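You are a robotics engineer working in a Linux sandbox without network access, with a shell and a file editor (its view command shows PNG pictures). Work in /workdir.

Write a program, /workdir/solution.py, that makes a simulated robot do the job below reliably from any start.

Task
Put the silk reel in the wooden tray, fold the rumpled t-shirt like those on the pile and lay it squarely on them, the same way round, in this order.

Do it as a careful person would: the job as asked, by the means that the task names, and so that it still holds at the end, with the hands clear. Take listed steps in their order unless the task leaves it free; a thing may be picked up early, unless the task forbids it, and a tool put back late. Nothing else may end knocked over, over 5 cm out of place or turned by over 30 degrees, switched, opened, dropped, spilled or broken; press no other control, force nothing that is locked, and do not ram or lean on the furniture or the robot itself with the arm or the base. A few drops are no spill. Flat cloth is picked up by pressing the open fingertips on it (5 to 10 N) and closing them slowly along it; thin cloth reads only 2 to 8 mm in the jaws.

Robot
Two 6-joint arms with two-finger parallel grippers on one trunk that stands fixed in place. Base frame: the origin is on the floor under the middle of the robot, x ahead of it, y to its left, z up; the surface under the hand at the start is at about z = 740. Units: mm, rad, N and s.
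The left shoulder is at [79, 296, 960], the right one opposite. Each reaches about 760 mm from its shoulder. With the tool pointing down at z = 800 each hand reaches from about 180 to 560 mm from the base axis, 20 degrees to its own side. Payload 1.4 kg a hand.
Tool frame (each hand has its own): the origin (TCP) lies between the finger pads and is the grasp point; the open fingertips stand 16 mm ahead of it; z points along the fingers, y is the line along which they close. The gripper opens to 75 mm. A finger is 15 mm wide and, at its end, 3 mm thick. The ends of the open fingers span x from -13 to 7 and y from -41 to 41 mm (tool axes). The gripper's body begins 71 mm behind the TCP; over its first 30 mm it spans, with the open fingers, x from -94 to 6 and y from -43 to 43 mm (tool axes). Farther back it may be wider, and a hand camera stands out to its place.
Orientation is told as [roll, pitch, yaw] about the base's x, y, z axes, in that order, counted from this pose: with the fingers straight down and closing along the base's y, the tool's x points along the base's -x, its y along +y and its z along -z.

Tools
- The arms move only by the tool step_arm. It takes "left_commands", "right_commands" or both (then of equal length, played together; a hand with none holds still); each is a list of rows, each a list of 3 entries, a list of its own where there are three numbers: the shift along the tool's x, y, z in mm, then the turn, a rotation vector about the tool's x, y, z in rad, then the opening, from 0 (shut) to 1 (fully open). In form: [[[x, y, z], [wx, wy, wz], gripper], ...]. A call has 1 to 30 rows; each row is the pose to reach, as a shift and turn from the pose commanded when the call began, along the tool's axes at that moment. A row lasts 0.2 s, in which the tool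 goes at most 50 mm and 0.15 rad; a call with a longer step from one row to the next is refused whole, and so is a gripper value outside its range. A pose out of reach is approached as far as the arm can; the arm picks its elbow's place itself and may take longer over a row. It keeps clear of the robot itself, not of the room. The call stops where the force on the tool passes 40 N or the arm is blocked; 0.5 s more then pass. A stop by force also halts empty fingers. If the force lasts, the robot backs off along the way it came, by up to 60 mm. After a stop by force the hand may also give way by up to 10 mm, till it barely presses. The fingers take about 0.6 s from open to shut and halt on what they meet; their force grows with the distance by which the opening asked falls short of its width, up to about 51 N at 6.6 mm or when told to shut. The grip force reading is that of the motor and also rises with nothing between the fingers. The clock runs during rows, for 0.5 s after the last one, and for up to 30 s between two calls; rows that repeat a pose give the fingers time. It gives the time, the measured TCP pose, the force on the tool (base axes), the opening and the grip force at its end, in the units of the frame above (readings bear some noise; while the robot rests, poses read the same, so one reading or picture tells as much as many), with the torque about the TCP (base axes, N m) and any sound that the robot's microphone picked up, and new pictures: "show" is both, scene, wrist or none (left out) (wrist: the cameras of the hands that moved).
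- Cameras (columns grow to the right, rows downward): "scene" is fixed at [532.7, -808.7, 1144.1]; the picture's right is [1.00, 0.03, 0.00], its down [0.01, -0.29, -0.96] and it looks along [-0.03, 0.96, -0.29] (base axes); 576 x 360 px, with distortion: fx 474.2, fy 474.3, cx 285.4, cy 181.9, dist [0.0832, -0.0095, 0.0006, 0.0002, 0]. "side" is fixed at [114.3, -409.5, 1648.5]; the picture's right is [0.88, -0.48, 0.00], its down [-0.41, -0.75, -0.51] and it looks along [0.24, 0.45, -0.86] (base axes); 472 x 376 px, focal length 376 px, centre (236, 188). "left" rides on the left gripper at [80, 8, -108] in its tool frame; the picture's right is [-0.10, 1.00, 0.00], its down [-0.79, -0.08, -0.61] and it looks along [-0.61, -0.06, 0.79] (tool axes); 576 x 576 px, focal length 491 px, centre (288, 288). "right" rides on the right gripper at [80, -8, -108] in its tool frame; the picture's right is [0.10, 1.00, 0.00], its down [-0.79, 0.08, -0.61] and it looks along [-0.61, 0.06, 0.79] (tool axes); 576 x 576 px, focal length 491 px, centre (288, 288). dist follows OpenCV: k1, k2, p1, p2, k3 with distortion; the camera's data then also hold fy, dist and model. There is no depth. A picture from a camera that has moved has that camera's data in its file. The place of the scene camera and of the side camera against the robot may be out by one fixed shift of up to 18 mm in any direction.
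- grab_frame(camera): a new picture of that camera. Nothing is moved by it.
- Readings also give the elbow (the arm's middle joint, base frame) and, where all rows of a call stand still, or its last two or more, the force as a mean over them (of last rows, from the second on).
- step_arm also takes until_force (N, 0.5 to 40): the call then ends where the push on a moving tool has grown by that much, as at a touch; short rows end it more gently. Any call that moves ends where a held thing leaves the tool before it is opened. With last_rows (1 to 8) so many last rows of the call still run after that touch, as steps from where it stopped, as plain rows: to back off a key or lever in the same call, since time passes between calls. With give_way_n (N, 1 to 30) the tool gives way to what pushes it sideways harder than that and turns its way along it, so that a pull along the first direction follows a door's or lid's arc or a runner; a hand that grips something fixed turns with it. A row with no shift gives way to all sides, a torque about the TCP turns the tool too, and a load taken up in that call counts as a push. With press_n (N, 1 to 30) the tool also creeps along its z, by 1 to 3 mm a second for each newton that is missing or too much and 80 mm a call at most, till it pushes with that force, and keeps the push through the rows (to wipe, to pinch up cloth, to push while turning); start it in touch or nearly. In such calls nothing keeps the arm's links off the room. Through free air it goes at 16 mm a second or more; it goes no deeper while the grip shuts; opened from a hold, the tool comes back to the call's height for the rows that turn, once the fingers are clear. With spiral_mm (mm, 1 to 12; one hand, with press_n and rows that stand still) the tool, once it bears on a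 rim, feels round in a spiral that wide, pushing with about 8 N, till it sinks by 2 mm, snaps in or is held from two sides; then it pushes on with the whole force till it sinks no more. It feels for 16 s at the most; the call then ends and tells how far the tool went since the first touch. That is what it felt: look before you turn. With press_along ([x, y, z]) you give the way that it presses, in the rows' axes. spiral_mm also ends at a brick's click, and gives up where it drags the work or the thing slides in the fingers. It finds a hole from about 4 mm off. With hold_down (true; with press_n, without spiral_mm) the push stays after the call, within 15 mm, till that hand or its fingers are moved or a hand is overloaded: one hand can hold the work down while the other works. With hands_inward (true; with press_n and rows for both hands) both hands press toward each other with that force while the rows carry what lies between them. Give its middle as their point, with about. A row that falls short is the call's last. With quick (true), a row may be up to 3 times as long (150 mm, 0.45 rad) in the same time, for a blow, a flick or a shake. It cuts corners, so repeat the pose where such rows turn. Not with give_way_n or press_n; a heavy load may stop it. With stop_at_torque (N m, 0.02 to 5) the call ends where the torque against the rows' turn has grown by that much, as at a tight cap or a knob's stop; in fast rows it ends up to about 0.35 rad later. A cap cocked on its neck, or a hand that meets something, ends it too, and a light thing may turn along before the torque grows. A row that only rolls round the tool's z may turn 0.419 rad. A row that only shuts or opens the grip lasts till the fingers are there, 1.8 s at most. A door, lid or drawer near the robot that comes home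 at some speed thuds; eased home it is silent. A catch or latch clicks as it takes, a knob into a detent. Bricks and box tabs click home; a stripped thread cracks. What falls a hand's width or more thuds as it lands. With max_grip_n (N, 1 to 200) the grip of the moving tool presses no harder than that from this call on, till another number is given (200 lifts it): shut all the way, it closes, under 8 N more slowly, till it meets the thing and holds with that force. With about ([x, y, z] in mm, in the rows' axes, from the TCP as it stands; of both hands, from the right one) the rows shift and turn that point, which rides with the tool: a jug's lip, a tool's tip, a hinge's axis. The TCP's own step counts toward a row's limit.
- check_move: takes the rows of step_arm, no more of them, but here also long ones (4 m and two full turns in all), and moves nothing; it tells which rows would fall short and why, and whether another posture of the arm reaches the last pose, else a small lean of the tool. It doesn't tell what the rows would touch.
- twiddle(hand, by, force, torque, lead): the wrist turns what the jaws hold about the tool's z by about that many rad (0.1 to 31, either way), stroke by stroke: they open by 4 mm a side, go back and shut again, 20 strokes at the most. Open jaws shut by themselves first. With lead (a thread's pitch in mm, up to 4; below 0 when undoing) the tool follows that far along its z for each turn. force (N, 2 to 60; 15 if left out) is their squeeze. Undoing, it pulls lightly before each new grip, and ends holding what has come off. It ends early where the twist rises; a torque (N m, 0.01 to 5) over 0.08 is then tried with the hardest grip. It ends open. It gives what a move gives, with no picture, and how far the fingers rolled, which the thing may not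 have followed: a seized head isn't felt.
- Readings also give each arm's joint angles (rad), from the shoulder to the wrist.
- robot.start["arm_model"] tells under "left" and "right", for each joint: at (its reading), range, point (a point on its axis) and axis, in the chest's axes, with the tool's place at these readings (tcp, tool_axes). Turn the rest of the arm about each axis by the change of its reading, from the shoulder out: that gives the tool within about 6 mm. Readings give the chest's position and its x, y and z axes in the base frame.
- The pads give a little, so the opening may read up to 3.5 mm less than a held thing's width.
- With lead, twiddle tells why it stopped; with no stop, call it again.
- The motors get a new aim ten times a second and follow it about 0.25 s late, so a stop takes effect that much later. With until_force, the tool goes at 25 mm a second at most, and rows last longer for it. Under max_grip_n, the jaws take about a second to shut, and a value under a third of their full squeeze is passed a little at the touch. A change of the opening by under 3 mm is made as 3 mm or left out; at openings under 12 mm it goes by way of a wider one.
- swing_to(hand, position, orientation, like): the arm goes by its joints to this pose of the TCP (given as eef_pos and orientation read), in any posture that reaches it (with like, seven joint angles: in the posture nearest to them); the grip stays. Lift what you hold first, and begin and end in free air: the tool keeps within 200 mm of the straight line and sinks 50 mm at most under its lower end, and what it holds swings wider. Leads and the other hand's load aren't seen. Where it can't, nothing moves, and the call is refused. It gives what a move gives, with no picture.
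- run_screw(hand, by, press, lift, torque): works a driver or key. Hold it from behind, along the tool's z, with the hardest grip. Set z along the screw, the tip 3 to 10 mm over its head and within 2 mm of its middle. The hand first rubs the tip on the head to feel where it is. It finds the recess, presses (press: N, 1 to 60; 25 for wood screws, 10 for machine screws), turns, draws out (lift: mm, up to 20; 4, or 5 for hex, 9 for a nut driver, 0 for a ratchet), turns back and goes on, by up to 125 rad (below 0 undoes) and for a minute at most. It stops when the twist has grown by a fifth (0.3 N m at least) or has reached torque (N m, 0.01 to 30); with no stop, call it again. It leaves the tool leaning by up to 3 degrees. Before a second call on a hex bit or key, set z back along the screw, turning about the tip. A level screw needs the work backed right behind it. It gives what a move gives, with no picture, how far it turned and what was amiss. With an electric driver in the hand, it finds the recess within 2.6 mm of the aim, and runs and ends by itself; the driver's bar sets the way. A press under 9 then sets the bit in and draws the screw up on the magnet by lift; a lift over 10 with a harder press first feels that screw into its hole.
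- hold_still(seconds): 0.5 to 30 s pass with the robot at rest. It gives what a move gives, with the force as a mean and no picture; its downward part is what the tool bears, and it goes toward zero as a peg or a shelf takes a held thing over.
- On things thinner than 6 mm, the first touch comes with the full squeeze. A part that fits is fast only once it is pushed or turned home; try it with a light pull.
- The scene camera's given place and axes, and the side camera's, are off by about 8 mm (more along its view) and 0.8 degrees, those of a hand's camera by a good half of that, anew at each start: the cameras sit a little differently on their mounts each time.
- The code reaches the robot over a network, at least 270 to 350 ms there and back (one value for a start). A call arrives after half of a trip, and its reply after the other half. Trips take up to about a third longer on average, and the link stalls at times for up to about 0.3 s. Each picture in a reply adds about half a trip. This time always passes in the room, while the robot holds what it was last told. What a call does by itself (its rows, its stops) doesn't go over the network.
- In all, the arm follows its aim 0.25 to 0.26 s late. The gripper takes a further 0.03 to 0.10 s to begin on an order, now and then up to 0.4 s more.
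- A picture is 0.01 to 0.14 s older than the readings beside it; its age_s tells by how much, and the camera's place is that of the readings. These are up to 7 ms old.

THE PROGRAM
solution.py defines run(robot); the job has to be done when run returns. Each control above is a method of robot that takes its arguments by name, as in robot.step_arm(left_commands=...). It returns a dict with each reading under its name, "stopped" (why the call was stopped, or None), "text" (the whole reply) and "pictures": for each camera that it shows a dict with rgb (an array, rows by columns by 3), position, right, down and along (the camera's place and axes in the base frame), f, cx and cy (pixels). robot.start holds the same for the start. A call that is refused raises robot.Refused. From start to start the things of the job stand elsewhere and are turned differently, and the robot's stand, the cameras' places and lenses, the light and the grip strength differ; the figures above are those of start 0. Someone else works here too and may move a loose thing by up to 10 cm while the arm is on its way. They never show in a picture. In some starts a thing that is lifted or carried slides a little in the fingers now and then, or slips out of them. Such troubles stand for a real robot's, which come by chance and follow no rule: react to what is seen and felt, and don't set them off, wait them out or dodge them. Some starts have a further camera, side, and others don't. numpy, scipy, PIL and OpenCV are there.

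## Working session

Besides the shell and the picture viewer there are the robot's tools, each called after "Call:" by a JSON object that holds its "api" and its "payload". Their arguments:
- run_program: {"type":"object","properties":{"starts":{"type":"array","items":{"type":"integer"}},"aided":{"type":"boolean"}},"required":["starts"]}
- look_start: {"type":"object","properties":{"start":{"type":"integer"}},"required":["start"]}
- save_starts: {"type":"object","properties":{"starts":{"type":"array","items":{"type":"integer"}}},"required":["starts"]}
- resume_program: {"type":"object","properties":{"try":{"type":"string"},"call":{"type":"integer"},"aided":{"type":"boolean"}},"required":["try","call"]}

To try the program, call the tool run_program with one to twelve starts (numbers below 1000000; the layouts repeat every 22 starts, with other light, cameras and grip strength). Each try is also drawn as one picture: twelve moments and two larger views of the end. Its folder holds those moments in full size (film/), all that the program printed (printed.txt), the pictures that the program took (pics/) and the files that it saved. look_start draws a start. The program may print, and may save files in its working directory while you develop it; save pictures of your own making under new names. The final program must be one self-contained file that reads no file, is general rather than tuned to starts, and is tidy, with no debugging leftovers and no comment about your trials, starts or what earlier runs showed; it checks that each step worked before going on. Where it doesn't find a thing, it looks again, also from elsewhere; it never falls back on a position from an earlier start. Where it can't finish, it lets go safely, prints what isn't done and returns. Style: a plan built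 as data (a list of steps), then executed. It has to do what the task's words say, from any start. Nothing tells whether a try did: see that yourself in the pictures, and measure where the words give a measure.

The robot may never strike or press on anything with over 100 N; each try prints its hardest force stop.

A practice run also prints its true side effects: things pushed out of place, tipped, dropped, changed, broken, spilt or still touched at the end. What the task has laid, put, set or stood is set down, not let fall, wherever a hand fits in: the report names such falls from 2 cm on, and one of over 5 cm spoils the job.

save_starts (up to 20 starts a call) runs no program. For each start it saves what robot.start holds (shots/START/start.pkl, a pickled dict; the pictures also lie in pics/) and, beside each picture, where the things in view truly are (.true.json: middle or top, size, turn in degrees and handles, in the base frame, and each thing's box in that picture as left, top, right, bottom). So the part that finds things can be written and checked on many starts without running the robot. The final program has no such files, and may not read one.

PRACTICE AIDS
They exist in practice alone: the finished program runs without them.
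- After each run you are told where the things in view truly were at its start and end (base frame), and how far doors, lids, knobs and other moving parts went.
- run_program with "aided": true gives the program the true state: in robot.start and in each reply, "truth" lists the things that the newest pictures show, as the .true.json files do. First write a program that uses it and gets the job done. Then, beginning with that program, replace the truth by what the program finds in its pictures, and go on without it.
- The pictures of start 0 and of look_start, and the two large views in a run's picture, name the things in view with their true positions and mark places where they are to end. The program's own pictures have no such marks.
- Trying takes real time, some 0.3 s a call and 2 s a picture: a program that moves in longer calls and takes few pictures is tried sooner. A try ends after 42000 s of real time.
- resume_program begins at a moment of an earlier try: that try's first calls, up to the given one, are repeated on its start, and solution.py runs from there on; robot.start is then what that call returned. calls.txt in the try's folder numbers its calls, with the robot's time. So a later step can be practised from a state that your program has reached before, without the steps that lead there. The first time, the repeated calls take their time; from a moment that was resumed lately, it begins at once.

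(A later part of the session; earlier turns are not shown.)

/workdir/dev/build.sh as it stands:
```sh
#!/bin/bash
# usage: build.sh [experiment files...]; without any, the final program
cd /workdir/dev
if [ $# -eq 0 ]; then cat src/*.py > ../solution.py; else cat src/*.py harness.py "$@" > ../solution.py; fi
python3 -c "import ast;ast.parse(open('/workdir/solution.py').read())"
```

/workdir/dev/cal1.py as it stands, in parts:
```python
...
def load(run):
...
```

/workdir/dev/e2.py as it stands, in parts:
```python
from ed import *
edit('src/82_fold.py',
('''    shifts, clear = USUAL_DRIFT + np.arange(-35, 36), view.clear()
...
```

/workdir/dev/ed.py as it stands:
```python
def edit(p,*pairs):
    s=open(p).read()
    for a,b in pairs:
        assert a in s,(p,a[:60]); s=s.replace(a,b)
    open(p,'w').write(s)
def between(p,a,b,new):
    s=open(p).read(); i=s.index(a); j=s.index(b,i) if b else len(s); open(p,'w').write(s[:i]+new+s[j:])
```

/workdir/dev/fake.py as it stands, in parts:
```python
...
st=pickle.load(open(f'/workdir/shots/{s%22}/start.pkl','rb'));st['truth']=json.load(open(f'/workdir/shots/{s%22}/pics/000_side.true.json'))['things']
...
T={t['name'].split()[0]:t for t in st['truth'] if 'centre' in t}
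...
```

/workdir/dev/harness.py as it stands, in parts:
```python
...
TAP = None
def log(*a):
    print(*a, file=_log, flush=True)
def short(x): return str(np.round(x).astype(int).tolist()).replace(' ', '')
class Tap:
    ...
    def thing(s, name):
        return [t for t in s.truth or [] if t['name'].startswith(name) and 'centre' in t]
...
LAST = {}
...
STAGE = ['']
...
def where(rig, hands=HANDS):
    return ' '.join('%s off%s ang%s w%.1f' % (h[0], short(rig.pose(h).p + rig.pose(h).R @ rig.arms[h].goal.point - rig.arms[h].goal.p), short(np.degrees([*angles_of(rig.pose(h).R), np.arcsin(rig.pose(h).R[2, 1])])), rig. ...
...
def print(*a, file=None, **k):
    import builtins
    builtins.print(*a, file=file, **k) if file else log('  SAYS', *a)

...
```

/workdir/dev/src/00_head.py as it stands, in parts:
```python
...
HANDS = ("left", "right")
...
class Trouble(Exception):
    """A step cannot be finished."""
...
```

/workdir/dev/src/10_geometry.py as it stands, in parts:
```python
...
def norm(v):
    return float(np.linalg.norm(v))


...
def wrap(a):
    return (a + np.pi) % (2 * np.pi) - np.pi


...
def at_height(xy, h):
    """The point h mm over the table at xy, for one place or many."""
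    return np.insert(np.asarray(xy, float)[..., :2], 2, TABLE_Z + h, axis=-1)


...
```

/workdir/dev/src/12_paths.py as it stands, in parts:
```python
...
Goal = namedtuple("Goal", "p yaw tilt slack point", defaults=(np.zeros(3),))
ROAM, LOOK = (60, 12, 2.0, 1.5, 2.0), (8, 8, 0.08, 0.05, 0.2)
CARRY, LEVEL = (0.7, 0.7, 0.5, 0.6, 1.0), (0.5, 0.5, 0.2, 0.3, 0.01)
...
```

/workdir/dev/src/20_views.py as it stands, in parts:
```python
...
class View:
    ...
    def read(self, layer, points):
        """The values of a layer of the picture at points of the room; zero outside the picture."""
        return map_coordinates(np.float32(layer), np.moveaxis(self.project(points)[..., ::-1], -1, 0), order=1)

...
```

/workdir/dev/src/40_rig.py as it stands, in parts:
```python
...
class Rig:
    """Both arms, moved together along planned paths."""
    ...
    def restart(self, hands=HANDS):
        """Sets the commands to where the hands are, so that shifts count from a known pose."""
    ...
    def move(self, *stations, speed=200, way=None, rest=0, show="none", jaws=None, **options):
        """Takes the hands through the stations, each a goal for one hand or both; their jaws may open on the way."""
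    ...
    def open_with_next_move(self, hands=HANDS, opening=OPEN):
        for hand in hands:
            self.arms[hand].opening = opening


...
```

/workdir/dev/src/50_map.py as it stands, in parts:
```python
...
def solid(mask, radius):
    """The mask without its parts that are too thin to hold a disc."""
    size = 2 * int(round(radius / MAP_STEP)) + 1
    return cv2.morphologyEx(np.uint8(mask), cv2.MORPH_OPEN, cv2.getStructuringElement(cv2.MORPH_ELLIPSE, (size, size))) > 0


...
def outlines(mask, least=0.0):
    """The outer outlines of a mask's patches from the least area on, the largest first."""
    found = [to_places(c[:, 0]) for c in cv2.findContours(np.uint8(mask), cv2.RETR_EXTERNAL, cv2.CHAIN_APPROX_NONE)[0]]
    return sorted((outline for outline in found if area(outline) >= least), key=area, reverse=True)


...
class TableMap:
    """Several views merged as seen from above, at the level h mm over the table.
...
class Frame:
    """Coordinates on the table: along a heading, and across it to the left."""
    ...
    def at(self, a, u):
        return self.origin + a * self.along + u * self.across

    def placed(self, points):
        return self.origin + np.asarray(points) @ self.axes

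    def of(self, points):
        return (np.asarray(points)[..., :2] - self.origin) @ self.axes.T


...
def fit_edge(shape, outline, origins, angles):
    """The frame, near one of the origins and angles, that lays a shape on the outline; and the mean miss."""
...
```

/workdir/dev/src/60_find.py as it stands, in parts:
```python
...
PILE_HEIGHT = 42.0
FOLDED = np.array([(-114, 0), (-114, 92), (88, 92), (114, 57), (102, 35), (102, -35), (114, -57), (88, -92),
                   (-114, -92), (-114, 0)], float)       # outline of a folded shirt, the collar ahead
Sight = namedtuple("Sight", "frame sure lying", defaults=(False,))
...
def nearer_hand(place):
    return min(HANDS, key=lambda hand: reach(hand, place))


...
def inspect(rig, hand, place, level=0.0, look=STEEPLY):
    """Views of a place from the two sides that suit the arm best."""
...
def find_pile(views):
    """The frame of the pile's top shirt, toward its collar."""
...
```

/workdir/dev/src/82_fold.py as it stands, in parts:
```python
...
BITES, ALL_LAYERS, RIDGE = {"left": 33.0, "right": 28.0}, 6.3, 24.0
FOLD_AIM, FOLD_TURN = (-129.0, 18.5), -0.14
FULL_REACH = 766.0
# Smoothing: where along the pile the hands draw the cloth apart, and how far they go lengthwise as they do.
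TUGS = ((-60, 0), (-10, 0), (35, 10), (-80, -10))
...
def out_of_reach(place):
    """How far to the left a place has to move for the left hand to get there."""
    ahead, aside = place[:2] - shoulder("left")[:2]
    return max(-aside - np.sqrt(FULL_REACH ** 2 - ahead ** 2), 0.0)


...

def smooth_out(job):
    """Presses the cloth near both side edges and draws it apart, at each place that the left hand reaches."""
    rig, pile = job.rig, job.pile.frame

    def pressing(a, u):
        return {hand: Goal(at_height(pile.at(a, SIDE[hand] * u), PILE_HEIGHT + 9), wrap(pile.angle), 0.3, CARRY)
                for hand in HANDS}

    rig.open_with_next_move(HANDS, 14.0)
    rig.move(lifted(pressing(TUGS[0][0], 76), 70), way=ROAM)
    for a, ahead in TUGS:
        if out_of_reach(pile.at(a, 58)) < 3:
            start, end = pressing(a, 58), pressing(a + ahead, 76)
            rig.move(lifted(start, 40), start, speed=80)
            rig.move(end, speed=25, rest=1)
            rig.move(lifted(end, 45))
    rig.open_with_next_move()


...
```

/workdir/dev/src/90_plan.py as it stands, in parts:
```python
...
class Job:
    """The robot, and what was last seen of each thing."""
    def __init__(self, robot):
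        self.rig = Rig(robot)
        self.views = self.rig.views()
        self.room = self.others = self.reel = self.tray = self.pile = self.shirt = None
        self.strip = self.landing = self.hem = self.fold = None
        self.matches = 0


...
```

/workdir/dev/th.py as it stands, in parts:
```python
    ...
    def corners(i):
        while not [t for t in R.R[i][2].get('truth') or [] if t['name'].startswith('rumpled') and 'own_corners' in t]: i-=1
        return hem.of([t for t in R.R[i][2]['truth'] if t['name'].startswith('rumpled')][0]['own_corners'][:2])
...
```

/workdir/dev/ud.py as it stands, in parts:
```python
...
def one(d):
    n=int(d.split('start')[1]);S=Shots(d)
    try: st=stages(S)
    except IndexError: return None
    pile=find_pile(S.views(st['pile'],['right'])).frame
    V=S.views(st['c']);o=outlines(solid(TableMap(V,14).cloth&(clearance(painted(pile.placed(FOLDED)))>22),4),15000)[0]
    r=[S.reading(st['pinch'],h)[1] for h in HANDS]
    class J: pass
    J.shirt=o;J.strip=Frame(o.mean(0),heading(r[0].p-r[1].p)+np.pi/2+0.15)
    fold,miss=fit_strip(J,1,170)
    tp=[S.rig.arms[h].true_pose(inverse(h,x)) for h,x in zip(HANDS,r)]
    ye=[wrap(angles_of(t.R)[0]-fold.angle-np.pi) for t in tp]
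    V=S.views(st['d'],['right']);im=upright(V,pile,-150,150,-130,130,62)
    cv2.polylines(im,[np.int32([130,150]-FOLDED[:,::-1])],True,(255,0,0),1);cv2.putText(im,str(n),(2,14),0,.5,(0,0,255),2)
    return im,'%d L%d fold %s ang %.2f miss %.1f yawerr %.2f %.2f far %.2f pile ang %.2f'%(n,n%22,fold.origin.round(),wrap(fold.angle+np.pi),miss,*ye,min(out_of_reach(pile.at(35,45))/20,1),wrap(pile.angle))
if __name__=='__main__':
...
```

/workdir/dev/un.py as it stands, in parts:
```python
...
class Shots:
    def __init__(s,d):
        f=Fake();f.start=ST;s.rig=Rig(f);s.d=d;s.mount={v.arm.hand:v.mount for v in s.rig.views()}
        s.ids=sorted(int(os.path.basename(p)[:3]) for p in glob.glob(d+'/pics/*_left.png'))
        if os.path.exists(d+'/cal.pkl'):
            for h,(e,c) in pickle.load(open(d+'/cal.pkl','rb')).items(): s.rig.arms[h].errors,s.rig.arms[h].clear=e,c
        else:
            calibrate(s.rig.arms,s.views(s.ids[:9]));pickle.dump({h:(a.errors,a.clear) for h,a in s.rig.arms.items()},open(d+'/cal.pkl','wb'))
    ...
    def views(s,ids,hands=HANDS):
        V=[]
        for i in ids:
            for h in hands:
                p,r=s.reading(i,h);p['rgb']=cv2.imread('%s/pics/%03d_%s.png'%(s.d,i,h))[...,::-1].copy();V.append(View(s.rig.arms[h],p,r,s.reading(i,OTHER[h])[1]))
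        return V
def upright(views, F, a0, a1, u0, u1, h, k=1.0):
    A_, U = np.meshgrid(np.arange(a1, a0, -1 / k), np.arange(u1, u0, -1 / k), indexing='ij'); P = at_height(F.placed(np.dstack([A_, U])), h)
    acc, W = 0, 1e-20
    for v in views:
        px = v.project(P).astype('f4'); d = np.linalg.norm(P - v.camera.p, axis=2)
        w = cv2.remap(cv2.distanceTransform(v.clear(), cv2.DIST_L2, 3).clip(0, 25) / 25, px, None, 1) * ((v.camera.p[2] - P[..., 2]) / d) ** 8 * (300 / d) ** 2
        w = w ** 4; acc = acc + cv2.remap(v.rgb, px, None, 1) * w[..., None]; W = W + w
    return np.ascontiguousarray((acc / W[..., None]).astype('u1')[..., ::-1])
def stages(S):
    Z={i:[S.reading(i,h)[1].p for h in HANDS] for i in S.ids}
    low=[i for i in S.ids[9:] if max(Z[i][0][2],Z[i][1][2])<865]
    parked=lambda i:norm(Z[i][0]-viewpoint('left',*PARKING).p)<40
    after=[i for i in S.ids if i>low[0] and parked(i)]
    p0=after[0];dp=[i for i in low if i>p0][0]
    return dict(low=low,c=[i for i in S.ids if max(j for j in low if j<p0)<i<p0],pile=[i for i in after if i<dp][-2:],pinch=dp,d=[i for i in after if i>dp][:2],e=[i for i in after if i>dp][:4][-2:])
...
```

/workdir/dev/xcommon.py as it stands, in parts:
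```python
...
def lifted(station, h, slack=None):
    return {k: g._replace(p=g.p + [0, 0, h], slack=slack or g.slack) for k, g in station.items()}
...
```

```bash
cd /workdir/dev; sed -i "s/yawerr %.2f %.2f far/yawerr %.2f %.2f tilt %.2f %.2f far/; s/miss,\*ye,min/miss,*ye,*[angles_of(t.R)[1] for t in tp],min/" ud.py; python3 ud.py 106 117; cat src/12_paths.py; sed -n 1,60p src/10_geometry.py
```

```text
1000 L10 fold [398. -70.] ang 0.80 miss 5.3 yawerr -0.04 0.01 tilt -0.14 0.47 far 0.00 pile ang 0.01
1002 L12 fold [ 413. -128.] ang 0.82 miss 5.4 yawerr 0.04 0.03 tilt -0.22 0.43 far 0.00 pile ang 0.04
1004 L14 fold [ 430. -121.] ang 0.81 miss 7.8 yawerr -0.05 -0.04 tilt 0.23 0.49 far 0.00 pile ang 0.04
1006 L16 fold [ 442. -156.] ang 0.77 miss 6.6 yawerr -0.05 0.01 tilt 0.28 0.57 far 0.00 pile ang 0.03
1009 L19 fold [444. -38.] ang 0.99 miss 4.1 yawerr -0.03 -0.02 tilt -0.06 0.67 far 0.00 pile ang 0.03
1011 L21 fold [ 405. -137.] ang 0.76 miss 5.9 yawerr 0.05 -0.02 tilt -0.16 0.33 far 1.00 pile ang 0.01
1012 L0 fold [444. -91.] ang 1.02 miss 4.4 yawerr -0.04 0.02 tilt 0.08 0.58 far 0.00 pile ang 0.00
1015 L3 fold [ 531. -124.] ang 1.20 miss 5.8 yawerr 0.02 -0.03 tilt 0.04 0.74 far 0.00 pile ang 0.04
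1016 L4 fold [454. -87.] ang 0.94 miss 4.6 yawerr -0.02 0.02 tilt -0.12 0.63 far 0.00 pile ang 0.04
1018 L6 fold [427. -65.] ang 1.06 miss 5.5 yawerr -0.05 0.00 tilt 0.06 0.59 far 0.00 pile ang 0.04
1020 L8 fold [429. -81.] ang 1.02 miss 4.1 yawerr -0.11 -0.01 tilt 0.42 0.64 far 0.00 pile ang -0.00
1025 L13 fold [ 461. -137.] ang 0.90 miss 2.9 yawerr 0.05 -0.04 tilt -0.02 0.65 far 1.00 pile ang 0.04
1026 L14 fold [ 423. -107.] ang 0.81 miss 6.7 yawerr -0.04 -0.02 tilt 0.15 0.50 far 0.00 pile ang 0.05
1027 L15 fold [ 486. -180.] ang 0.92 miss 4.5 yawerr -0.15 0.01 tilt 0.37 0.67 far 0.00 pile ang 0.03
1028 L16 fold [ 441. -162.] ang 0.89 miss 3.3 yawerr 0.15 -0.00 tilt -0.27 0.47 far 0.00 pile ang 0.01
1029 L17 fold [ 455. -145.] ang 0.97 miss 3.0 yawerr -0.00 -0.04 tilt -0.02 0.48 far 0.00 pile ang 0.01
1030 L18 fold [ 485. -153.] ang 0.98 miss 4.9 yawerr -0.07 0.01 tilt 0.19 0.68 far 0.00 pile ang 0.03
1031 L19 fold [437. -49.] ang 0.98 miss 5.1 yawerr -0.04 -0.03 tilt -0.10 0.62 far 0.00 pile ang 0.04
1032 L20 fold [ 405. -119.] ang 0.75 miss 6.5 yawerr 0.00 -0.02 tilt -0.13 0.38 far 0.00 pile ang 0.05
1034 L0 fold [425. -43.] ang 0.97 miss 3.9 yawerr -0.09 -0.00 tilt 0.40 0.62 far 0.00 pile ang 0.03
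1035 L1 fold [421. -31.] ang 0.77 miss 4.3 yawerr -0.02 -0.02 tilt 0.04 0.56 far 0.00 pile ang 0.06
1036 L2 fold [ 412. -102.] ang 1.01 miss 3.2 yawerr -0.03 0.04 tilt -0.02 0.52 far 0.00 pile ang 0.01
1037 L3 fold [453. -94.] ang 0.96 miss 3.6 yawerr -0.02 0.01 tilt -0.12 0.61 far 0.00 pile ang 0.04

# ---------------------------------------------------------------- planning the way of both arms
# A goal is a place for the fingertips with a wished yaw and tilt, and both fingertips level (no roll).
# Its slack tells how much each may be missed: mm across, mm in height, and rad of yaw, tilt and roll.
# With a point (in tool axes, from the fingertips), the place is meant for that point.

Goal = namedtuple("Goal", "p yaw tilt slack point", defaults=(np.zeros(3),))
ROAM, LOOK = (60, 12, 2.0, 1.5, 2.0), (8, 8, 0.08, 0.05, 0.2)
CARRY, LEVEL = (0.7, 0.7, 0.5, 0.6, 1.0), (0.5, 0.5, 0.2, 0.3, 0.01)
KNOT_SPACING, JOINT_STEP, WRIST_TURN = 35.0, 0.3, 1.85
PLATFORM = (np.array([0.0, 0.0, 845.5]), np.array([165.0, 900.0, 26.5]))      # under the shoulders: middle, half sizes
SIDE_ROOM = 490.0          # an arm swings out no farther than this, unless the table was seen to go on

# An arm as balls (link, x, y, z, radius): the fingers, the hand with its camera, the wrist, the forearm and the upper arm.
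BALLS = np.array([(5, -36, 0, -146, 24), (5, -39, 42, -91, 14), (5, -39, -42, -91, 14), (5, 41, 48, -98, 20),
                  (5, 41, -48, -98, 20), (5, 0, 0, -51, 32), (5, 0, 0, 0, 34), (5, -64, 0, -53, 10),
                  (5, -122, 0, -44, 18), (4, 55, 0, 0, 38), (4, 106, 0, 0, 42), (3, 0, 0, 0, 44)]
                 + [(2, x, 0, 60, 36) for x in (200, 155, 110, 65, 20)]
                 + [(1, 0, 0, z, 45) for z in (50, 105, 160, 215)] + [(2, 0, 0, 0, 56)], float)
RADII = BALLS[:, 4]
HAND_PART, LOWER_PART, UPPER_PART = slice(0, 10), slice(0, 13), slice(17, 21)


def ball_centres(hand, q):
    _, origins, frames = forward(hand, q)
    return np.stack([origins[int(ball[0])] + frames[int(ball[0])] @ ball[1:4] for ball in BALLS], axis=-2)


def ball_gaps(a, b, radii_a, radii_b):
    """For each ball of a, the gap to the nearest ball of b."""
    squares = (a * a).sum(axis=-1)[..., None] + (b * b).sum(axis=-1)[..., None, :] - 2 * a @ b.swapaxes(-1, -2)
    return (np.sqrt(np.maximum(squares, 1e-6)) - radii_b).min(axis=-1) - radii_a


def box_gaps(points, middle, half):
    """How far points lie outside a box; inside it is negative."""
    beyond = abs(points - middle) - half
    return np.linalg.norm(np.maximum(beyond, 0), axis=-1) + np.minimum(beyond.max(axis=-1), 0)


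def crowding(room, wanted, scale):
    return (np.maximum(wanted - room, 0) / scale) ** 2


def shortcomings(arms, q, goals, margin):
    """How badly the joint angles (..., knot, hand, joint) miss the goals or crowd joint ends and obstacles."""
    terms, centres = [], []
    for index, hand in enumerate(HANDS):
        own, goal = q[..., index, :], goals[hand]
        tip = arms[hand].true_pose(own)
        terms += [(tip.p + (tip.R @ goal.point[..., None])[..., 0] - goal.p) / goal.slack[:, [0, 0, 1]],
                  (wrap(heading(tip.R[..., 1]) - np.pi / 2 - goal.yaw) / goal.slack[:, 2])[..., None],
                  (tip.R[..., 2] - attitude(goal.yaw, goal.tilt)[..., 2]) / goal.slack[:, 3:4],
                  tip.R[..., 2, 1:2] / goal.slack[:, 4:],
                  crowding(np.minimum(own - JOINT_LOW, JOINT_HIGH - own), 0.14 + margin / 300, 0.035),
                  crowding(own[..., 2:3], 0.9, 0.4)]
        centres.append(ball_centres(hand, own))
        near, radii = centres[-1][..., HAND_PART, :], RADII[HAND_PART]
        to_platform = box_gaps(centres[-1][..., LOWER_PART, :], *PLATFORM) - RADII[LOWER_PART]
        to_pile = box_gaps(near, *arms[hand].pile)
        to_arm = ball_gaps(near, centres[-1][..., UPPER_PART, :], radii, RADII[UPPER_PART])
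        to_shoulder = np.minimum(*(np.linalg.norm(np.maximum(near - shoulder(side), [-np.inf, -np.inf, 0]), axis=-1)
                                   for side in HANDS))
        terms += [crowding(gap, wanted + margin, scale) for gap, wanted, scale in
                  ((to_platform, 24, 7), (to_shoulder - radii, 92, 7), (to_arm, 30, 10),
                   ((near[..., 2] - radii)[..., 1:] - TABLE_Z, 40, 10), ((to_pile - radii)[..., 1:], 22, 6))]
        terms.append(crowding(arms[hand].side_room - SIDE[hand] * centres[-1][..., 1] - RADII, 0, 4))
    apart = 40 + margin + 0.4 * np.maximum(*(goals[hand].slack[:, :1] for hand in HANDS))
    return np.concatenate(terms + [crowding(ball_gaps(*centres, RADII, RADII), apart, 10)], axis=-1)


def within_turn(hand, goal):
    """The goal with no more of its yaw than the wrist can give."""
    outward = azimuth(hand, goal.p)
    return goal._replace(yaw=np.clip(goal.yaw, outward - WRIST_TURN, outward + WRIST_TURN))


def knots_through(arms, stations, way):
    """Goals at short steps from where the hands are through the stations; a hand left out stays."""
    last = {hand: arms[hand].goal for hand in HANDS}
    knots = {hand: [] for hand in HANDS}
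    for station in stations:
        ends = {hand: within_turn(hand, station.get(hand, last[hand])) for hand in HANDS}
        count = max(int(norm(ends[hand].p - last[hand].p) / KNOT_SPACING + abs(ends[hand].yaw - last[hand].yaw) / 0.4)
                    for hand in HANDS) + 1
        for hand in HANDS:
            a, b = last[hand], ends[hand]
            for s in np.arange(1, count + 1) / count:
                slack = way if way and s < 1 and hand in station else b.slack
                p, yaw, tilt, point = (u + (v - u) * s for u, v in zip((*a[:3], a.point), (*b[:3], b.point)))
                knots[hand].append(Goal(p, yaw, tilt, slack, point))
        last = ends
    return knots


def first_guess(hand, goal):
    """Joint angles for a goal, with the fingers swung outward as far as reach demands."""
    outward = azimuth(hand, goal.p)
    for swing in np.arange(0, 1.6, 0.1):
        R = turned(2, outward) @ turned(1, -swing) @ turned(2, -outward) @ attitude(goal.yaw, goal.tilt)
        q = inverse(hand, Pose(goal.p, R))
        if q[2] > 0.7 and q[3] < 1.45:
            break
    return np.clip(q, JOINT_LOW + 0.2, JOINT_HIGH - 0.1)


def smooth_path(arms, knots, margin=0.0):
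    """The joint angles (knot, hand, joint) that best meet the knots on a smooth way from the present ones."""
    goals = {hand: Goal(*map(np.array, zip(*knots[hand]))) for hand in HANDS}
    q = np.array([[first_guess(hand, goal) for goal in knots[hand]] for hand in HANDS]).swapaxes(0, 1)
    start, count = np.array([[arms[hand].q for hand in HANDS]]), len(q)
    steps = np.kron(np.eye(count) - np.eye(count, k=-1), np.eye(12)) / JOINT_STEP
    stiffness, nudges = steps.T @ steps, 1e-5 * np.eye(13, 12, k=-1).reshape(13, 1, 2, 6)

    def cost(path):
        return np.sum(shortcomings(arms, path, goals, margin) ** 2) + np.sum((steps @ (path - start).ravel()) ** 2)

    best, damping = cost(q), 30.0
    for _ in range(60):
        misses = shortcomings(arms, q + nudges, goals, margin)
        slopes = (misses[1:] - misses[0]).swapaxes(0, 1) / 1e-5
        curvature = block_diag(*(slopes @ slopes.swapaxes(1, 2))) + stiffness
        gradient = (slopes @ misses[0][..., None]).ravel() + stiffness @ (q - start).ravel()
        while damping < 1e8:
            trial = q - np.linalg.solve(curvature + damping * np.eye(q.size), gradient).reshape(q.shape)
            if cost(trial) < best:
                break
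            damping *= 4
        else:
            break
        gain, q, damping = best - cost(trial), trial, damping / 3
        best -= gain
        if gain < 0.002 * count and damping < 100:
            break
    return q


def postures(arms, stations):
    """For each of many stations, the best joint angles of both arms and how badly they meet it."""
    goals = {hand: Goal(*map(np.array, zip(*(station[hand] for station in stations)))) for hand in HANDS}
    q = np.array([[first_guess(hand, station[hand]) for hand in HANDS] for station in stations])
    nudges, damping = 1e-5 * np.eye(13, 12, k=-1).reshape(13, 1, 2, 6), np.full(len(q), 30.0)
    best = np.sum(shortcomings(arms, q, goals, 0) ** 2, axis=1)
    for _ in range(14):
        misses = shortcomings(arms, q + nudges, goals, 0)
        slopes = (misses[1:] - misses[0]).swapaxes(0, 1) / 1e-5
        curvature = slopes @ slopes.swapaxes(1, 2) + damping[:, None, None] * np.eye(12)
        trial = q - np.linalg.solve(curvature, slopes @ misses[0][..., None]).reshape(q.shape)
        cost = np.sum(shortcomings(arms, trial, goals, 0) ** 2, axis=1)
        better = cost < best
        q[better], best[better] = trial[better], cost[better]
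        damping *= np.where(better, 0.4, 8)
    return q, best


def facing(hand, place, closing):
    """The yaw nearest to the arm's own heading at which the jaws close along a heading."""
    outward = azimuth(hand, place)
    return outward + wrap(2 * (closing - np.pi / 2 - outward)) / 2


def shifted(station, shift, slack=None):
    return {hand: goal._replace(p=goal.p + shift, slack=slack or goal.slack) for hand, goal in station.items()}


def lifted(station, h, slack=None):
    return shifted(station, [0, 0, h], slack)


# ---------------------------------------------------------------- geometry and kinematics

Pose = namedtuple("Pose", "p R")
DOWN = np.diag([-1.0, 1.0, -1.0])
TIP = np.array([-2.0, 0.0, 16.0])            # middle between the fingertips, from the TCP in tool axes
WRIST_TO_TIP = TIP + [44.0, 0.0, 166.3]
UPPER_ARM, FOREARM = 264.0, np.hypot(245.0, 60.0)
LINK_OFFSETS = np.array([(0, 0, 0), (20, 0, 0), (0, 0, UPPER_ARM), (245, 0, 60), (0, 0, -74), (0, 0, 0)])
JOINT_AXES = (2, 1, 1, 1, 0, 2)
JOINT_ZEROS = np.array([0, 0, -np.pi / 2, -np.pi / 2, 0, 0])
JOINT_LOW = np.array([-2.55, -1.50, 0.30, -1.55, -1.55, -2.07])
JOINT_HIGH = np.array([2.55, 2.02, 3.02, 1.55, 1.55, 2.07])


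def turned(axis, angle):
    """The turn about a base axis (0, 1 or 2), for one angle or an array of them."""
    i, j = (axis + 1) % 3, (axis + 2) % 3
    R = np.zeros(np.shape(angle) + (3, 3))
    R[..., axis, axis] = 1
    R[..., i, i] = R[..., j, j] = np.cos(angle)
    R[..., j, i], R[..., i, j] = np.sin(angle), -np.sin(angle)
    return R


def rotvec(R):
    return Rotation.from_matrix(R).as_rotvec()


def norm(v):
    return float(np.linalg.norm(v))


def unit(v):
    return np.asarray(v, float) / max(norm(v), 1e-9)


def wrap(a):
    return (a + np.pi) % (2 * np.pi) - np.pi


def heading(v):
    return np.arctan2(np.asarray(v)[..., 1], np.asarray(v)[..., 0])


def direction(a):
    return np.array([np.cos(a), np.sin(a)])


def resampled(track, times, new_times):
    return np.column_stack([np.interp(new_times, times, column) for column in np.transpose(track)])


def at_height(xy, h):
    """The point h mm over the table at xy, for one place or many."""
    return np.insert(np.asarray(xy, float)[..., :2], 2, TABLE_Z + h, axis=-1)


def shoulder(hand):
    return np.array([60.0, 300.0 * SIDE[hand], 960.0])
```

```bash
cd /workdir/dev; cat harness.py | cut -c1-260; cat queue.txt; sed -n 150,196p ../runs/117_start1027/calls.txt | tr '\n' ';'; cat > sq.py <<'EOF'
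from un import *
for d in sorted(glob.glob('/workdir/runs/106_start*')+glob.glob('/workdir/runs/117_start*')):
    n=int(d.split('start')[1]);S=Shots(d)
    try: st=stages(S)
    except IndexError: continue
    pile=find_pile(S.views(st['pile'],['right'])).frame;out=[]
    for k in 'de':
        o=outlines(solid(TableMap(S.views(st[k],['right']),57).cloth,4),15000)[0]
        F,miss=fit_edge(np.array([(60,97),(-114,97),(-114,-97),(60,-97)],float),o,pile.placed(np.mgrid[-30:31:5,-30:31:5].reshape(2,-1).T),pile.angle+np.radians(np.arange(-20,21,4)))
        c=np.array([(-114,92),(-114,-92),(88,92),(88,-92)]);e=pile.of(F.placed(c))-c
        out.append('%s ang %5.1f miss %.1f worst %2.0f %s'%(pile.of(F.origin).round(),np.degrees(wrap(F.angle-pile.angle)),miss,np.linalg.norm(e,axis=1).max(),e.round().astype(int).tolist() if k=='d' else ''))
    print(n,*out,sep=' | ')
EOF
python3 sq.py
```

```text
# ---- development harness
import os, re, time, pickle, sys, json, traceback
np.set_printoptions(precision=1, suppress=True, linewidth=200)
RUN = os.path.basename(os.getcwd())
_m = re.search(r'start(\d+)', RUN)
START = int(_m.group(1)) if _m else 0
_log = open('log.txt', 'a')
TAP = None
def log(*a):
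    print(*a, file=_log, flush=True)
def short(x): return str(np.round(x).astype(int).tolist()).replace(' ', '')
class Tap:
    def __init__(s, robot):
        global TAP; TAP = s
        s.r = robot; s.start = robot.start; s.Refused = robot.Refused; s.n = 0; s.truth = robot.start.get('truth'); s.f = open('rec.pkl', 'wb')
        s.keep('start', {}, robot.start)
    def keep(s, name, k, r):
        c = dict(r); c.pop('text', None)
        c['pictures'] = {n: {**p, 'rgb': cv2.imencode('.png', p['rgb'], [cv2.IMWRITE_PNG_COMPRESSION, 1])[1]} for n, p in (r.get('pictures') or {}).items()}
        pickle.dump((name, k, c), s.f); s.f.flush()
    def __getattr__(s, name):
        def call(**k):
            t = time.time(); r = getattr(s.r, name)(**k); s.n += 1
            s.keep(name, k, r)
            if name == 'check_move':
                if 'every row' not in r['text']: log(s.n, 'CHECK', r['text'][:200])
                return r
            if r.get('truth'): s.truth = r['truth']
            extra = {a: b for a, b in r.items() if not a.startswith(('left_', 'right_', 'chest', 'taken')) and 'allow a turn' not in a and a not in ('t', 'text', 'truth', 'pictures', 'stopped', 'arm_model', 'stops so far')}
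            log('#' * (not (r.get('stopped') or extra)) + str(s.n), name, 'real %.0f' % (time.time() - t), 't', r.get('t'), 'w', r.get('left_gripper_width'), r.get('right_gripper_width'), r.get('stopped') or '', extra or '')
            return r
        return call
    def thing(s, name):
        return [t for t in s.truth or [] if t['name'].startswith(name) and 'centre' in t]
    def snap(s, label, cams=('scene',)):
        for c in cams:
            if c not in s.start['pictures']: c = 'scene'
            cv2.imwrite('s_%03d_%s.jpg' % (s.n, label), s.grab_frame(camera=c)['pictures'][c]['rgb'][..., ::-1])
def upright(views, F, a0, a1, u0, u1, h, k=1.0):
    A_, U = np.meshgrid(np.arange(a1, a0, -1 / k), np.arange(u1, u0, -1 / k), indexing='ij'); P = at_height(F.placed(np.dstack([A_, U])), h)
    acc, W = 0, 1e-20
    for v in views:
        px = v.project(P).astype('f4'); d = np.linalg.norm(P - v.camera.p, axis=2)
        w = cv2.remap(cv2.distanceTransform(v.clear(), cv2.DIST_L2, 3).clip(0, 25) / 25, px, None, 1) * ((v.camera.p[2] - P[..., 2]) / d) ** 8 * (300 / d) ** 2
        w = w ** 4; acc = acc + cv2.remap(v.rgb, px, None, 1) * w[..., None]; W = W + w
    return np.ascontiguousarray((acc / W[..., None]).astype('u1')[..., ::-1])
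def truth_in(F):
    T = TAP.thing('rumpled')
    return '' if not T else 'sides %s top %d TRUE %s' % (short(np.linalg.norm(np.array(T[0]['corners'])[:, :2] - np.roll(T[0]['corners'], 1, 0)[:, :2], axis=1)), T[0]['top_z'] - 740, short(F.of(T[0]['own_corners'] + [T[0]['neck']])))
def wrapped(name, after=None, before=None):
    f = globals()[name]
    def g(*a, **k):
        if before: before(*a, **k)
        r = f(*a, **k)
        if after: after(r, *a, **k)
        return r
    g.__name__ = name; globals()[name] = g
LAST = {}
_TM = TableMap.__init__
def _tm(s, views, h=2.0): LAST['views'] = list(views); _TM(s, views, h)
TableMap.__init__ = _tm
STAGE = ['']
def _seen(r, job, frame, targets, level=0):
    size = (-260, 260, -280, 150) if level < 6 else (-260, 260, -140, 140) if level < 10 else (-160, 160, -140, 140)
    if level == 3: size = (-260, 260, -280, 280)
    cv2.imwrite('o_%03d_%s.jpg' % (TAP.n, {3: 's', 4: 'a', 8: 'b', 14: 'c'}.get(level, 'x')), upright(LAST['views'], frame, *size, level + 4))
    L = frame.of(job.shirt); lo, hi = L[:, 0].min(), L[:, 0].max()
    log('  seen', len(LAST['views']), 'area %.0f a %.0f..%.0f' % (area(job.shirt) / 1000, lo, hi), *[short(span_at(L, a)) for a in np.linspace(lo + 25, hi - 50, 4)], truth_in(frame))
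wrapped('see_shirt', _seen)
def _edge(r, view, s, level):
    LAST.setdefault('edges', []).append('%s%+.0f' % (view.arm.hand[0], r))
def _edge0(view, s, level):
    im = view.rgb[..., ::-1].copy()
    for side in (-1, 1): cv2.drawMarker(im, tuple(int(v) for v in view.project(at_height(s.goal.p[:2] + side * view.arm.opening / 2 * direction(s.goal.yaw + np.pi / 2), level))), (255, 0, 0), 0, 8, 1)
    cv2.imwrite('p_%03d_%s%s.jpg' % (TAP.n, STAGE[0], view.arm.hand[0]), im[:288, 144:432])
wrapped('edge_shift', _edge, _edge0)
def where(rig, hands=HANDS):
    return ' '.join('%s off%s ang%s w%.1f' % (h[0], short(rig.pose(h).p + rig.pose(h).R @ rig.arms[h].goal.point - rig.arms[h].goal.p), short(np.degrees([*angles_of(rig.pose(h).R), np.arcsin(rig.pose(h).R[2, 1])])), rig.width(h)) for h in sorted(hands))
wrapped('press_and_close', lambda r, rig, station, *a, **k: log('  pinch', *LAST.pop('edges', []), where(rig, station)))
SNAPS = set()
def _hold(rig, hands=HANDS, *a):
    log('  hold', where(rig, hands))
    if STAGE[0] in SNAPS: TAP.snap(STAGE[0] + 'hold')
wrapped('check_hold', None, _hold)
def _go(rig, *a, **k):
    if STAGE[0] in 'A': log('  down', where(rig))
wrapped('let_go', None, _go)
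wrapped('place_for_strip', lambda r, job: log('  place %.0f' % np.degrees(r[0].angle), short(r[0].origin), 'hem to %.0f' % r[0].of(r[1])[0]))
wrapped('locate', lambda r, rig, name, *a, **k: log('  ', name, short(r.frame.origin), '%.0f' % np.degrees(wrap(r.frame.angle)), 'lying' * r.lying, 'true', *[short(t['centre']) for t in TAP.thing({'silk reel': 'silk', 'tray': 'wooden', 'pile': 'folded'}[name])
wrapped('best_hold', lambda r, rig, hand, reel, target: log('  carry', hand, 'to', short(target), short(np.degrees(r))))
wrapped('fit_strip', lambda r, job, *a: log('  fit %.0f' % np.degrees(r[0].angle - job.strip.angle), short(job.strip.of(r[0].origin)), 'miss %.1f' % r[1]))
_smooth = smooth_path
def smooth_path(arms, knots, margin=0.0):
    q = _smooth(arms, knots, margin); d = np.abs(np.diff(np.concatenate([[[arms[h].q for h in HANDS]], q]), axis=0))
    if d.max() > 0.9: log('   JUMP %.2f' % d.max(), [int(i) for i in np.unravel_index(d.argmax(), d.shape)], len(q))
    return q
def pack(x): return ('F', x.origin, x.angle) if isinstance(x, Frame) else ('S', pack(x.frame), x.sure, x.lying) if isinstance(x, Sight) else ('M', vars(x)) if isinstance(x, TableMap) else x
def unpack(x):
    if not isinstance(x, tuple): return x
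    if x[0] == 'M': m = TableMap.__new__(TableMap); vars(m).update(x[1]); return m
    return Frame(*x[1:]) if x[0] == 'F' else Sight(unpack(x[1]), *x[2:])
def keep(job, label):
    pickle.dump(({h: (a.errors, a.clear) for h, a in job.rig.arms.items()}, {k: pack(v) for k, v in vars(job).items() if k not in ('rig', 'views')}), open('state_%s.pkl' % label, 'wb')); log('#STATE', label, TAP.n)
    pickle.dump({h: (a.errors, a.clear) for h, a in job.rig.arms.items()}, open('cal.pkl', 'wb'))
def restore(job, src, label):
    arms, state = pickle.load(open('/workdir/runs/%s/state_%s.pkl' % (src, label), 'rb'))
    for h, a in job.rig.arms.items(): a.errors, a.clear = arms[h]
    vars(job).update({k: unpack(v) for k, v in state.items()}); job.rig.restart()
    old = job.others; sh, re_ = job.shirt, job.reel
    if old is None: job.shirt, job.reel = job.first_outline, Sight(Frame(job.first_reel, 0), True)
    job.matches = 99; knows_the_table(job); job.shirt, job.reel = sh, re_
    if old is not None: job.others = old
    if job.landing is None and job.strip: job.landing = job.strip.at(-10, 0)
def final_look(job):
    F = job.pile.frame; views = inspect(job.rig, 'right', F.at(10, 0), 70)
    views.append(job.rig.look(alone('right', watching('right', F.origin, 60, 0, Look(210, 0.25, 0.6, 0.48))))['right'])
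    im = upright(views[:2], F, -160, 160, -140, 140, 70)
    cv2.polylines(im, [np.int32([140, 160] - FOLDED[:, ::-1])], True, (255, 0, 0), 1)
    cv2.imwrite('o_999_end.jpg', im); cv2.imwrite('w_999_end.jpg', views[2].rgb[..., ::-1]); TAP.snap('end')
    P = TAP.thing('folded'); T = TAP.thing('rumpled')
    if P and T:
        G = Frame(json.load(open('/workdir/dev/layouts.json'))[str(START % 22)]['folded']['centre'], 0)
        log('  end', truth_in(G), 'box', short(G.of(T[0]['corners'])), 'pile', short(G.of(P[0]['centre'])))
wrapped('overhang', lambda r, job: log('  overhang', short(r)))
wrapped('knows_the_table', lambda r, job: log('  matches', job.matches, 'room', *['%.0f' % a.side_room for a in job.rig.arms.values()], r))
def print(*a, file=None, **k):
    import builtins
    builtins.print(*a, file=file, **k) if file else log('  SAYS', *a)

CLOSE = set()
_play = Rig.play
def _play2(rig, commands, openings=None, **k):
    closing = openings and any(w[-1] == 0 for w in openings.values()) and STAGE[0] in CLOSE
    def shot(tag):
        for h in commands: cv2.imwrite('q_%03d_%s%s%s.jpg' % (TAP.n, STAGE[0], h[0], tag), TAP.grab_frame(camera=h)['pictures'][h]['rgb'][80:320, 168:408, ::-1])
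    if closing: shot('0')
    _play(rig, commands, openings, **k)
    if closing: shot('1')
Rig.play = _play2
115_start290 R AB TRIES=1
150 304.5 s step_arm;151 305.0 s check_move;152 308.4 s step_arm;153 308.9 s check_move;154 313.3 s step_arm;155 313.8 s check_move;156 317.0 s step_arm;157 319.1 s step_arm;158 319.4 s check_move;159 321.9 s step_arm;160 322.9 s step_arm;161 323.4 s check_move;162 325.3 s step_arm;163 325.8 s check_move;164 329.9 s step_arm;165 330.6 s check_move;166 332.9 s step_arm;167 333.7 s check_move;168 338.2 s step_arm;169 338.5 s check_move;170 340.4 s step_arm;171 340.8 s check_move;172 342.8 s step_arm;173 343.2 s check_move;174 344.6 s step_arm;175 344.9 s check_move;176 347.4 s step_arm;177 347.8 s check_move;178 349.8 s step_arm;179 350.2 s check_move;180 351.5 s step_arm;181 351.9 s check_move;182 354.1 s step_arm;183 354.5 s check_move;184 356.8 s step_arm;185 357.1 s check_move;186 358.4 s step_arm;187 358.7 s check_move;188 362.0 s step_arm;189 362.4 s check_move;190 364.6 s step_arm;191 365.0 s check_move;192 366.2 s step_arm;193 366.8 s check_move;194 370.8 s step_arm;195 371.6 s check_move;196 373.9 s step_arm;1000 | [2. 2.] ang   0.2 miss 2.7 worst  4 [[2, 2], [3, 2], [2, 2], [3, 2]] | [ 1. -0.] ang  -1.0 miss 1.9 worst  3 
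1002 | [3. 0.] ang  -4.6 miss 3.9 worst 14 [[11, 9], [-4, 9], [10, -7], [-4, -7]] | [ 2. -4.] ang  -4.8 miss 2.1 worst 15 
1004 | [ 7. -7.] ang  -3.4 miss 3.6 worst 18 [[13, -1], [2, 0], [13, -13], [2, -12]] | [ 5. -5.] ang  -4.1 miss 4.6 worst 17 
1006 | [1. 4.] ang  -6.9 miss 2.7 worst 21 [[13, 17], [-9, 19], [11, -7], [-11, -6]] | [-1.  3.] ang  -8.1 miss 2.5 worst 23 
1009 | [-2. 15.] ang  12.4 miss 7.4 worst 39 [[-19, -12], [21, -7], [-24, 32], [16, 36]] | [ 72. -48.] ang -23.4 miss 25.1 worst 136 
1011 | [ 7. 17.] ang   1.6 miss 2.3 worst 22 [[4, 14], [9, 14], [4, 20], [9, 20]] | [37. 22.] ang  -2.3 miss 4.8 worst 49 
1012 | [-1.  1.] ang  -1.3 miss 2.9 worst  5 [[1, 4], [-3, 4], [1, -1], [-3, -1]] | [-2.  3.] ang  -0.3 miss 1.7 worst  4 
1015 | [ 2. -0.] ang  -4.4 miss 4.4 worst 13 [[9, 8], [-5, 9], [9, -7], [-5, -7]] | [-3. -3.] ang  -5.3 miss 1.9 worst 16 
1016 | [ 4. -2.] ang  -6.9 miss 4.2 worst 20 [[16, 11], [-7, 12], [14, -14], [-8, -12]] | [ 2. -5.] ang  -6.7 miss 2.0 worst 21 
1018 | [ 3. -6.] ang   0.1 miss 3.6 worst  7 [[2, -6], [3, -6], [2, -6], [3, -6]] | [-1. -6.] ang  -0.1 miss 2.2 worst  6 
1020 | [ 4. -3.] ang  -5.9 miss 2.9 worst 18 [[14, 8], [-4, 9], [13, -13], [-5, -12]] | [ 2. -3.] ang  -5.6 miss 2.4 worst 16 
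1025 | [11.  2.] ang  -3.9 miss 3.2 worst 20 [[17, 10], [5, 10], [16, -4], [4, -4]] | [11.  1.] ang  -3.9 miss 2.4 worst 20 
1026 | [ 6. -4.] ang  -1.1 miss 2.9 worst 10 [[8, -2], [5, -2], [8, -6], [5, -6]] | [ 2. -2.] ang  -1.5 miss 3.0 worst  6 
1027 | [-3. -4.] ang -12.8 miss 2.4 worst 34 [[20, 19], [-21, 24], [15, -26], [-26, -21]] | [-4. -4.] ang -11.9 miss 2.4 worst 32 
1028 | [1. 3.] ang   5.0 miss 7.3 worst 14 [[-7, -7], [10, -7], [-7, 10], [9, 11]] | [-1. -1.] ang   4.2 miss 6.0 worst 13 
1029 | [-4.  2.] ang  -6.1 miss 4.8 worst 20 [[6, 13], [-13, 14], [5, -8], [-14, -7]] | [-4.  4.] ang  -4.7 miss 2.8 worst 18 
1030 | [-2. -9.] ang   0.5 miss 2.5 worst 11 [[-3, -10], [-1, -10], [-3, -8], [-1, -8]] | [-3. -8.] ang  -0.6 miss 2.5 worst 10 
1031 | [ 1. -6.] ang   0.2 miss 3.1 worst  6 [[0, -6], [1, -6], [0, -6], [1, -6]] | [-1. -5.] ang  -0.3 miss 2.0 worst  5 
1032 | [ 2. -5.] ang  -1.2 miss 2.4 worst  8 [[4, -2], [0, -2], [4, -7], [0, -6]] | [ 3. -2.] ang  -1.4 miss 3.1 worst  7 
1034 | [-3. -1.] ang  -3.1 miss 1.7 worst 10 [[2, 5], [-8, 5], [2, -6], [-8, -6]] | [-4. -0.] ang  -2.8 miss 2.5 worst 10 
1035 | [ 5. -0.] ang   0.1 miss 3.0 worst  5 [[5, 0], [5, 0], [5, 0], [5, 0]] | [5. 3.] ang   1.0 miss 2.7 worst  8 
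1036 | [-2. -6.] ang  -4.8 miss 3.1 worst 16 [[6, 3], [-9, 4], [5, -14], [-10, -13]] | [-4. -4.] ang  -5.7 miss 2.0 worst 18 
1037 | [ 5. -2.] ang  -0.1 miss 3.3 worst  6 [[5, -2], [5, -2], [5, -3], [5, -3]] | [ 2. -4.] ang  -1.0 miss 2.1 worst  7 
```

```bash
cd /workdir/dev; cat > /tmp/e.py <<'EOF'
from ed import edit
s=open('src/82_fold.py').read()
i=s.index('def smooth_out(job):')
s=s[:i]+'''def fingertips_on(pile, places, h):
    return {hand: Goal(at_height(place, PILE_HEIGHT + h), wrap(pile.angle), 0.3, CARRY) for hand, place in zip(HANDS, places)}


def misfit(job):
    """How far the worst corner of the shirt lies from that of the pile."""
    return np.linalg.norm(job.top.placed(LAID_OUT) - job.pile.frame.placed(LAID_OUT), axis=1).max()


def square_up(job, h=2, gain=1.2):
    """Presses on the two opposite corners that have to go outward, and slides them to their places."""
    rig, pile = job.rig, job.pile.frame
    ahead = wrap(job.top.angle - pile.angle) > 0 and out_of_reach(pile.at(CORNERS[1], 64)) == 0
    places = np.column_stack([CORNERS[::-1] if ahead else CORNERS, (64, -64)])
    starts = pile.placed(np.clip(pile.of(job.top.placed(places)), (-95, -74), (70, 74)))
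    ends = starts + gain * (pile.placed(job.top.of(starts)) - starts)
    rig.open_with_next_move(HANDS, 14.0)
    rig.move(fingertips_on(pile, starts, 80), way=ROAM)
    rig.move(fingertips_on(pile, starts, h), speed=80)
    rig.move(fingertips_on(pile, ends, h), speed=25, rest=1)
    rig.move(fingertips_on(pile, ends, 80), speed=100)
    rig.open_with_next_move()


def smooth_out(job):
    """Presses the cloth near both side edges and draws it apart, at each place that the left hand reaches."""
    rig, pile = job.rig, job.pile.frame

    def pressing(a, u):
        return fingertips_on(pile, (pile.at(a, u), pile.at(a, -u)), 9)

    rig.open_with_next_move(HANDS, 14.0)
    rig.move(lifted(pressing(TUGS[0][0], 76), 70), way=ROAM)
    for a, ahead in TUGS:
        if out_of_reach(pile.at(a, 58)) < 3:
            start, end = pressing(a, 58), pressing(a + ahead, 76)
            rig.move(lifted(start, 40), start, speed=80)
            rig.move(end, speed=25, rest=1)
            rig.move(lifted(end, 45))
    rig.open_with_next_move()


def overhang(job):
    """By how much the cloth on the pile reaches past the pile's edges; notes the frame of the shirt on top."""
    pile, level = job.pile.frame, PILE_HEIGHT + 15
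    seen = TableMap(inspect(job.rig, nearer_hand(pile.origin), pile.origin, level), level)
    found = outlines(solid(seen.cloth, 4), 15000)
    if not found:
        raise Trouble("the pile is not to be seen")
    origins = pile.placed(np.mgrid[-30:31:5, -30:31:5].reshape(2, -1).T)
    job.top = fit_edge(LAID_OUT, found[0], origins, pile.angle + np.radians(np.arange(-20, 21, 4)))[0]
    return np.max(abs(pile.of(found[0])), axis=0) - FOLDED.max(axis=0)


def lies_on_pile(job):
    return overhang(job).max() < 45


def lies_squarely(job):
    return overhang(job).max() < 25 and misfit(job) < 25
'''
s=s.replace('''# Smoothing: where along''','''# Squaring: the fold and the sides of the laid shirt, and where along it the hands press on its corners.
LAID_OUT, CORNERS = np.array([(60, 97), (-114, 97), (-114, -97), (60, -97)], float), (-85, 45)
# Smoothing: where along''').replace('(-129.0, 18.5), -0.14','(-129.0, 18.0), -0.11')
open('src/82_fold.py','w').write(s)
edit('src/90_plan.py',("self.hem = self.fold = None","self.hem = self.fold = self.top = None"))
EOF
PYTHONPATH=. python3 /tmp/e.py
cat > mkst.py <<'EOF'
from un import *
for r in sys.argv[1:]:
    S=Shots('/workdir/runs/'+r);st=stages(S);p=find_pile(S.views(st['pile'],['right'])).frame
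    pickle.dump((p.origin,p.angle),open('/workdir/runs/%s/pile.pkl'%r,'wb'));print(r,p.origin,p.angle,st)
EOF
python3 mkst.py 117_start1027
cat > x4.py <<'EOF'

def exam(job, tag):
    F = job.pile.frame; overhang(job); im = upright(LAST['views'], F, -150, 150, -130, 130, 62)
    cv2.polylines(im, [np.int32([130, 150] - FOLDED[:, ::-1])], True, (255, 0, 0), 1); cv2.putText(im, tag, (2, 14), 0, .5, (0, 0, 255), 2)
    cv2.imwrite('e_%03d.jpg' % TAP.n, im)
    log('  exam', tag, short(F.of(job.top.origin)), 'ang %.1f misfit %.0f' % (np.degrees(wrap(job.top.angle - F.angle)), misfit(job)), *[short(t['centre']) + str(t.get('yaw_deg', '')) for t in TAP.thing('folded')], *['top %d neck %s own %s' % (T['top_z'] - 782, short(T['neck']), short(T['own_corners'])) for T in TAP.thing('rumpled')])
_mv = Rig.move
def _mv2(rig, *a, **k):
    _mv(rig, *a, **k)
    if k.get('speed') in (25, 80) and STAGE[0] == 'Q': log('   ', where(rig), [rig.reply.get(h + '_force') for h in HANDS])
Rig.move = _mv2
def run(robot):
    src, code = open('/workdir/dev/queue4.txt').read().split(None, 1)
    job = Job(Tap(robot)); d = '/workdir/runs/' + src
    job.pile = Sight(Frame(*pickle.load(open(d + '/pile.pkl', 'rb'))), True)
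    for h, (e, c) in pickle.load(open(d + '/cal.pkl', 'rb')).items():
        a = job.rig.arms[h]; a.errors, a.clear, a.side_room = e, c, 650
        a.pile = at_height(job.pile.frame.origin, -100), np.append(abs(FOLDED @ job.pile.frame.axes).max(axis=0) + 8, 100 + PILE_HEIGHT + 15)
    job.rig.restart(); STAGE[0] = 'Q'
    exec(code, {**globals(), 'job': job})
EOF
cat > queue4.txt <<'EOF'
117_start1027
exam(job,'D'); square_up(job,0,1.2); exam(job,'q1')
if misfit(job)>15: square_up(job,-8,1.4); exam(job,'q2')
STAGE[0]='E'; smooth_out(job); exam(job,'E')
EOF
./build.sh x4.py; timeout 300 python3 fake.py 15 | tail; cat /tmp/dry_start15/log.txt | grep -v '^#' | tail -20
```

```text
117_start1027 [ 343.29 -364.57] 6.316407486156651 {'low': [81, 111, 137, 151, 172], 'c': [163, 166], 'pile': [168, 170], 'pinch': 172, 'd': [197, 199], 'e': [229, 231]}
  overhang [86,31]
  exam D [9,25] ang -1.0 misfit 29 [338,-367,771] [349,-374,750] top 12 neck [586,55,742] own [[331,202,742],[216,-26,742],[467,-183,743],[458,255,741]]
    l off[2,-1,-4] ang[15,1,-26] w14.0 r off[-4,0,-6] ang[3,6,4] w14.0 [[0.0, 0.7, -0.3], [-0.2, -0.4, 0.3]]
    l off[-3,-2,-4] ang[19,-5,-32] w14.0 r off[-3,-2,-3] ang[0,7,1] w14.0 [[0.0, 0.7, -0.3], [-0.2, -0.4, 0.3]]
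  overhang [86,34]
  exam q1 [9,25] ang -1.2 misfit 30 [338,-367,771] [349,-374,750] top 12 neck [586,55,742] own [[331,202,742],[216,-26,742],[467,-183,743],[458,255,741]]
    l off[2,-1,-4] ang[17,-4,-27] w14.0 r off[-4,-1,-6] ang[3,6,4] w14.0 [[0.0, 0.7, -0.3], [-0.2, -0.4, 0.3]]
    l off[-3,-2,-4] ang[26,-14,-31] w14.0 r off[0,-3,3] ang[0,8,1] w14.0 [[0.0, 0.7, -0.3], [-0.2, -0.4, 0.3]]
  overhang [86,34]
  exam q2 [9,25] ang -1.2 misfit 30 [338,-367,771] [349,-374,750] top 12 neck [586,55,742] own [[331,202,742],[216,-26,742],[467,-183,743],[458,255,741]]
  overhang [86,31]
  exam E [8,25] ang -0.9 misfit 29 [338,-367,771] [349,-374,750] top 12 neck [586,55,742] own [[331,202,742],[216,-26,742],[467,-183,743],[458,255,741]]
```

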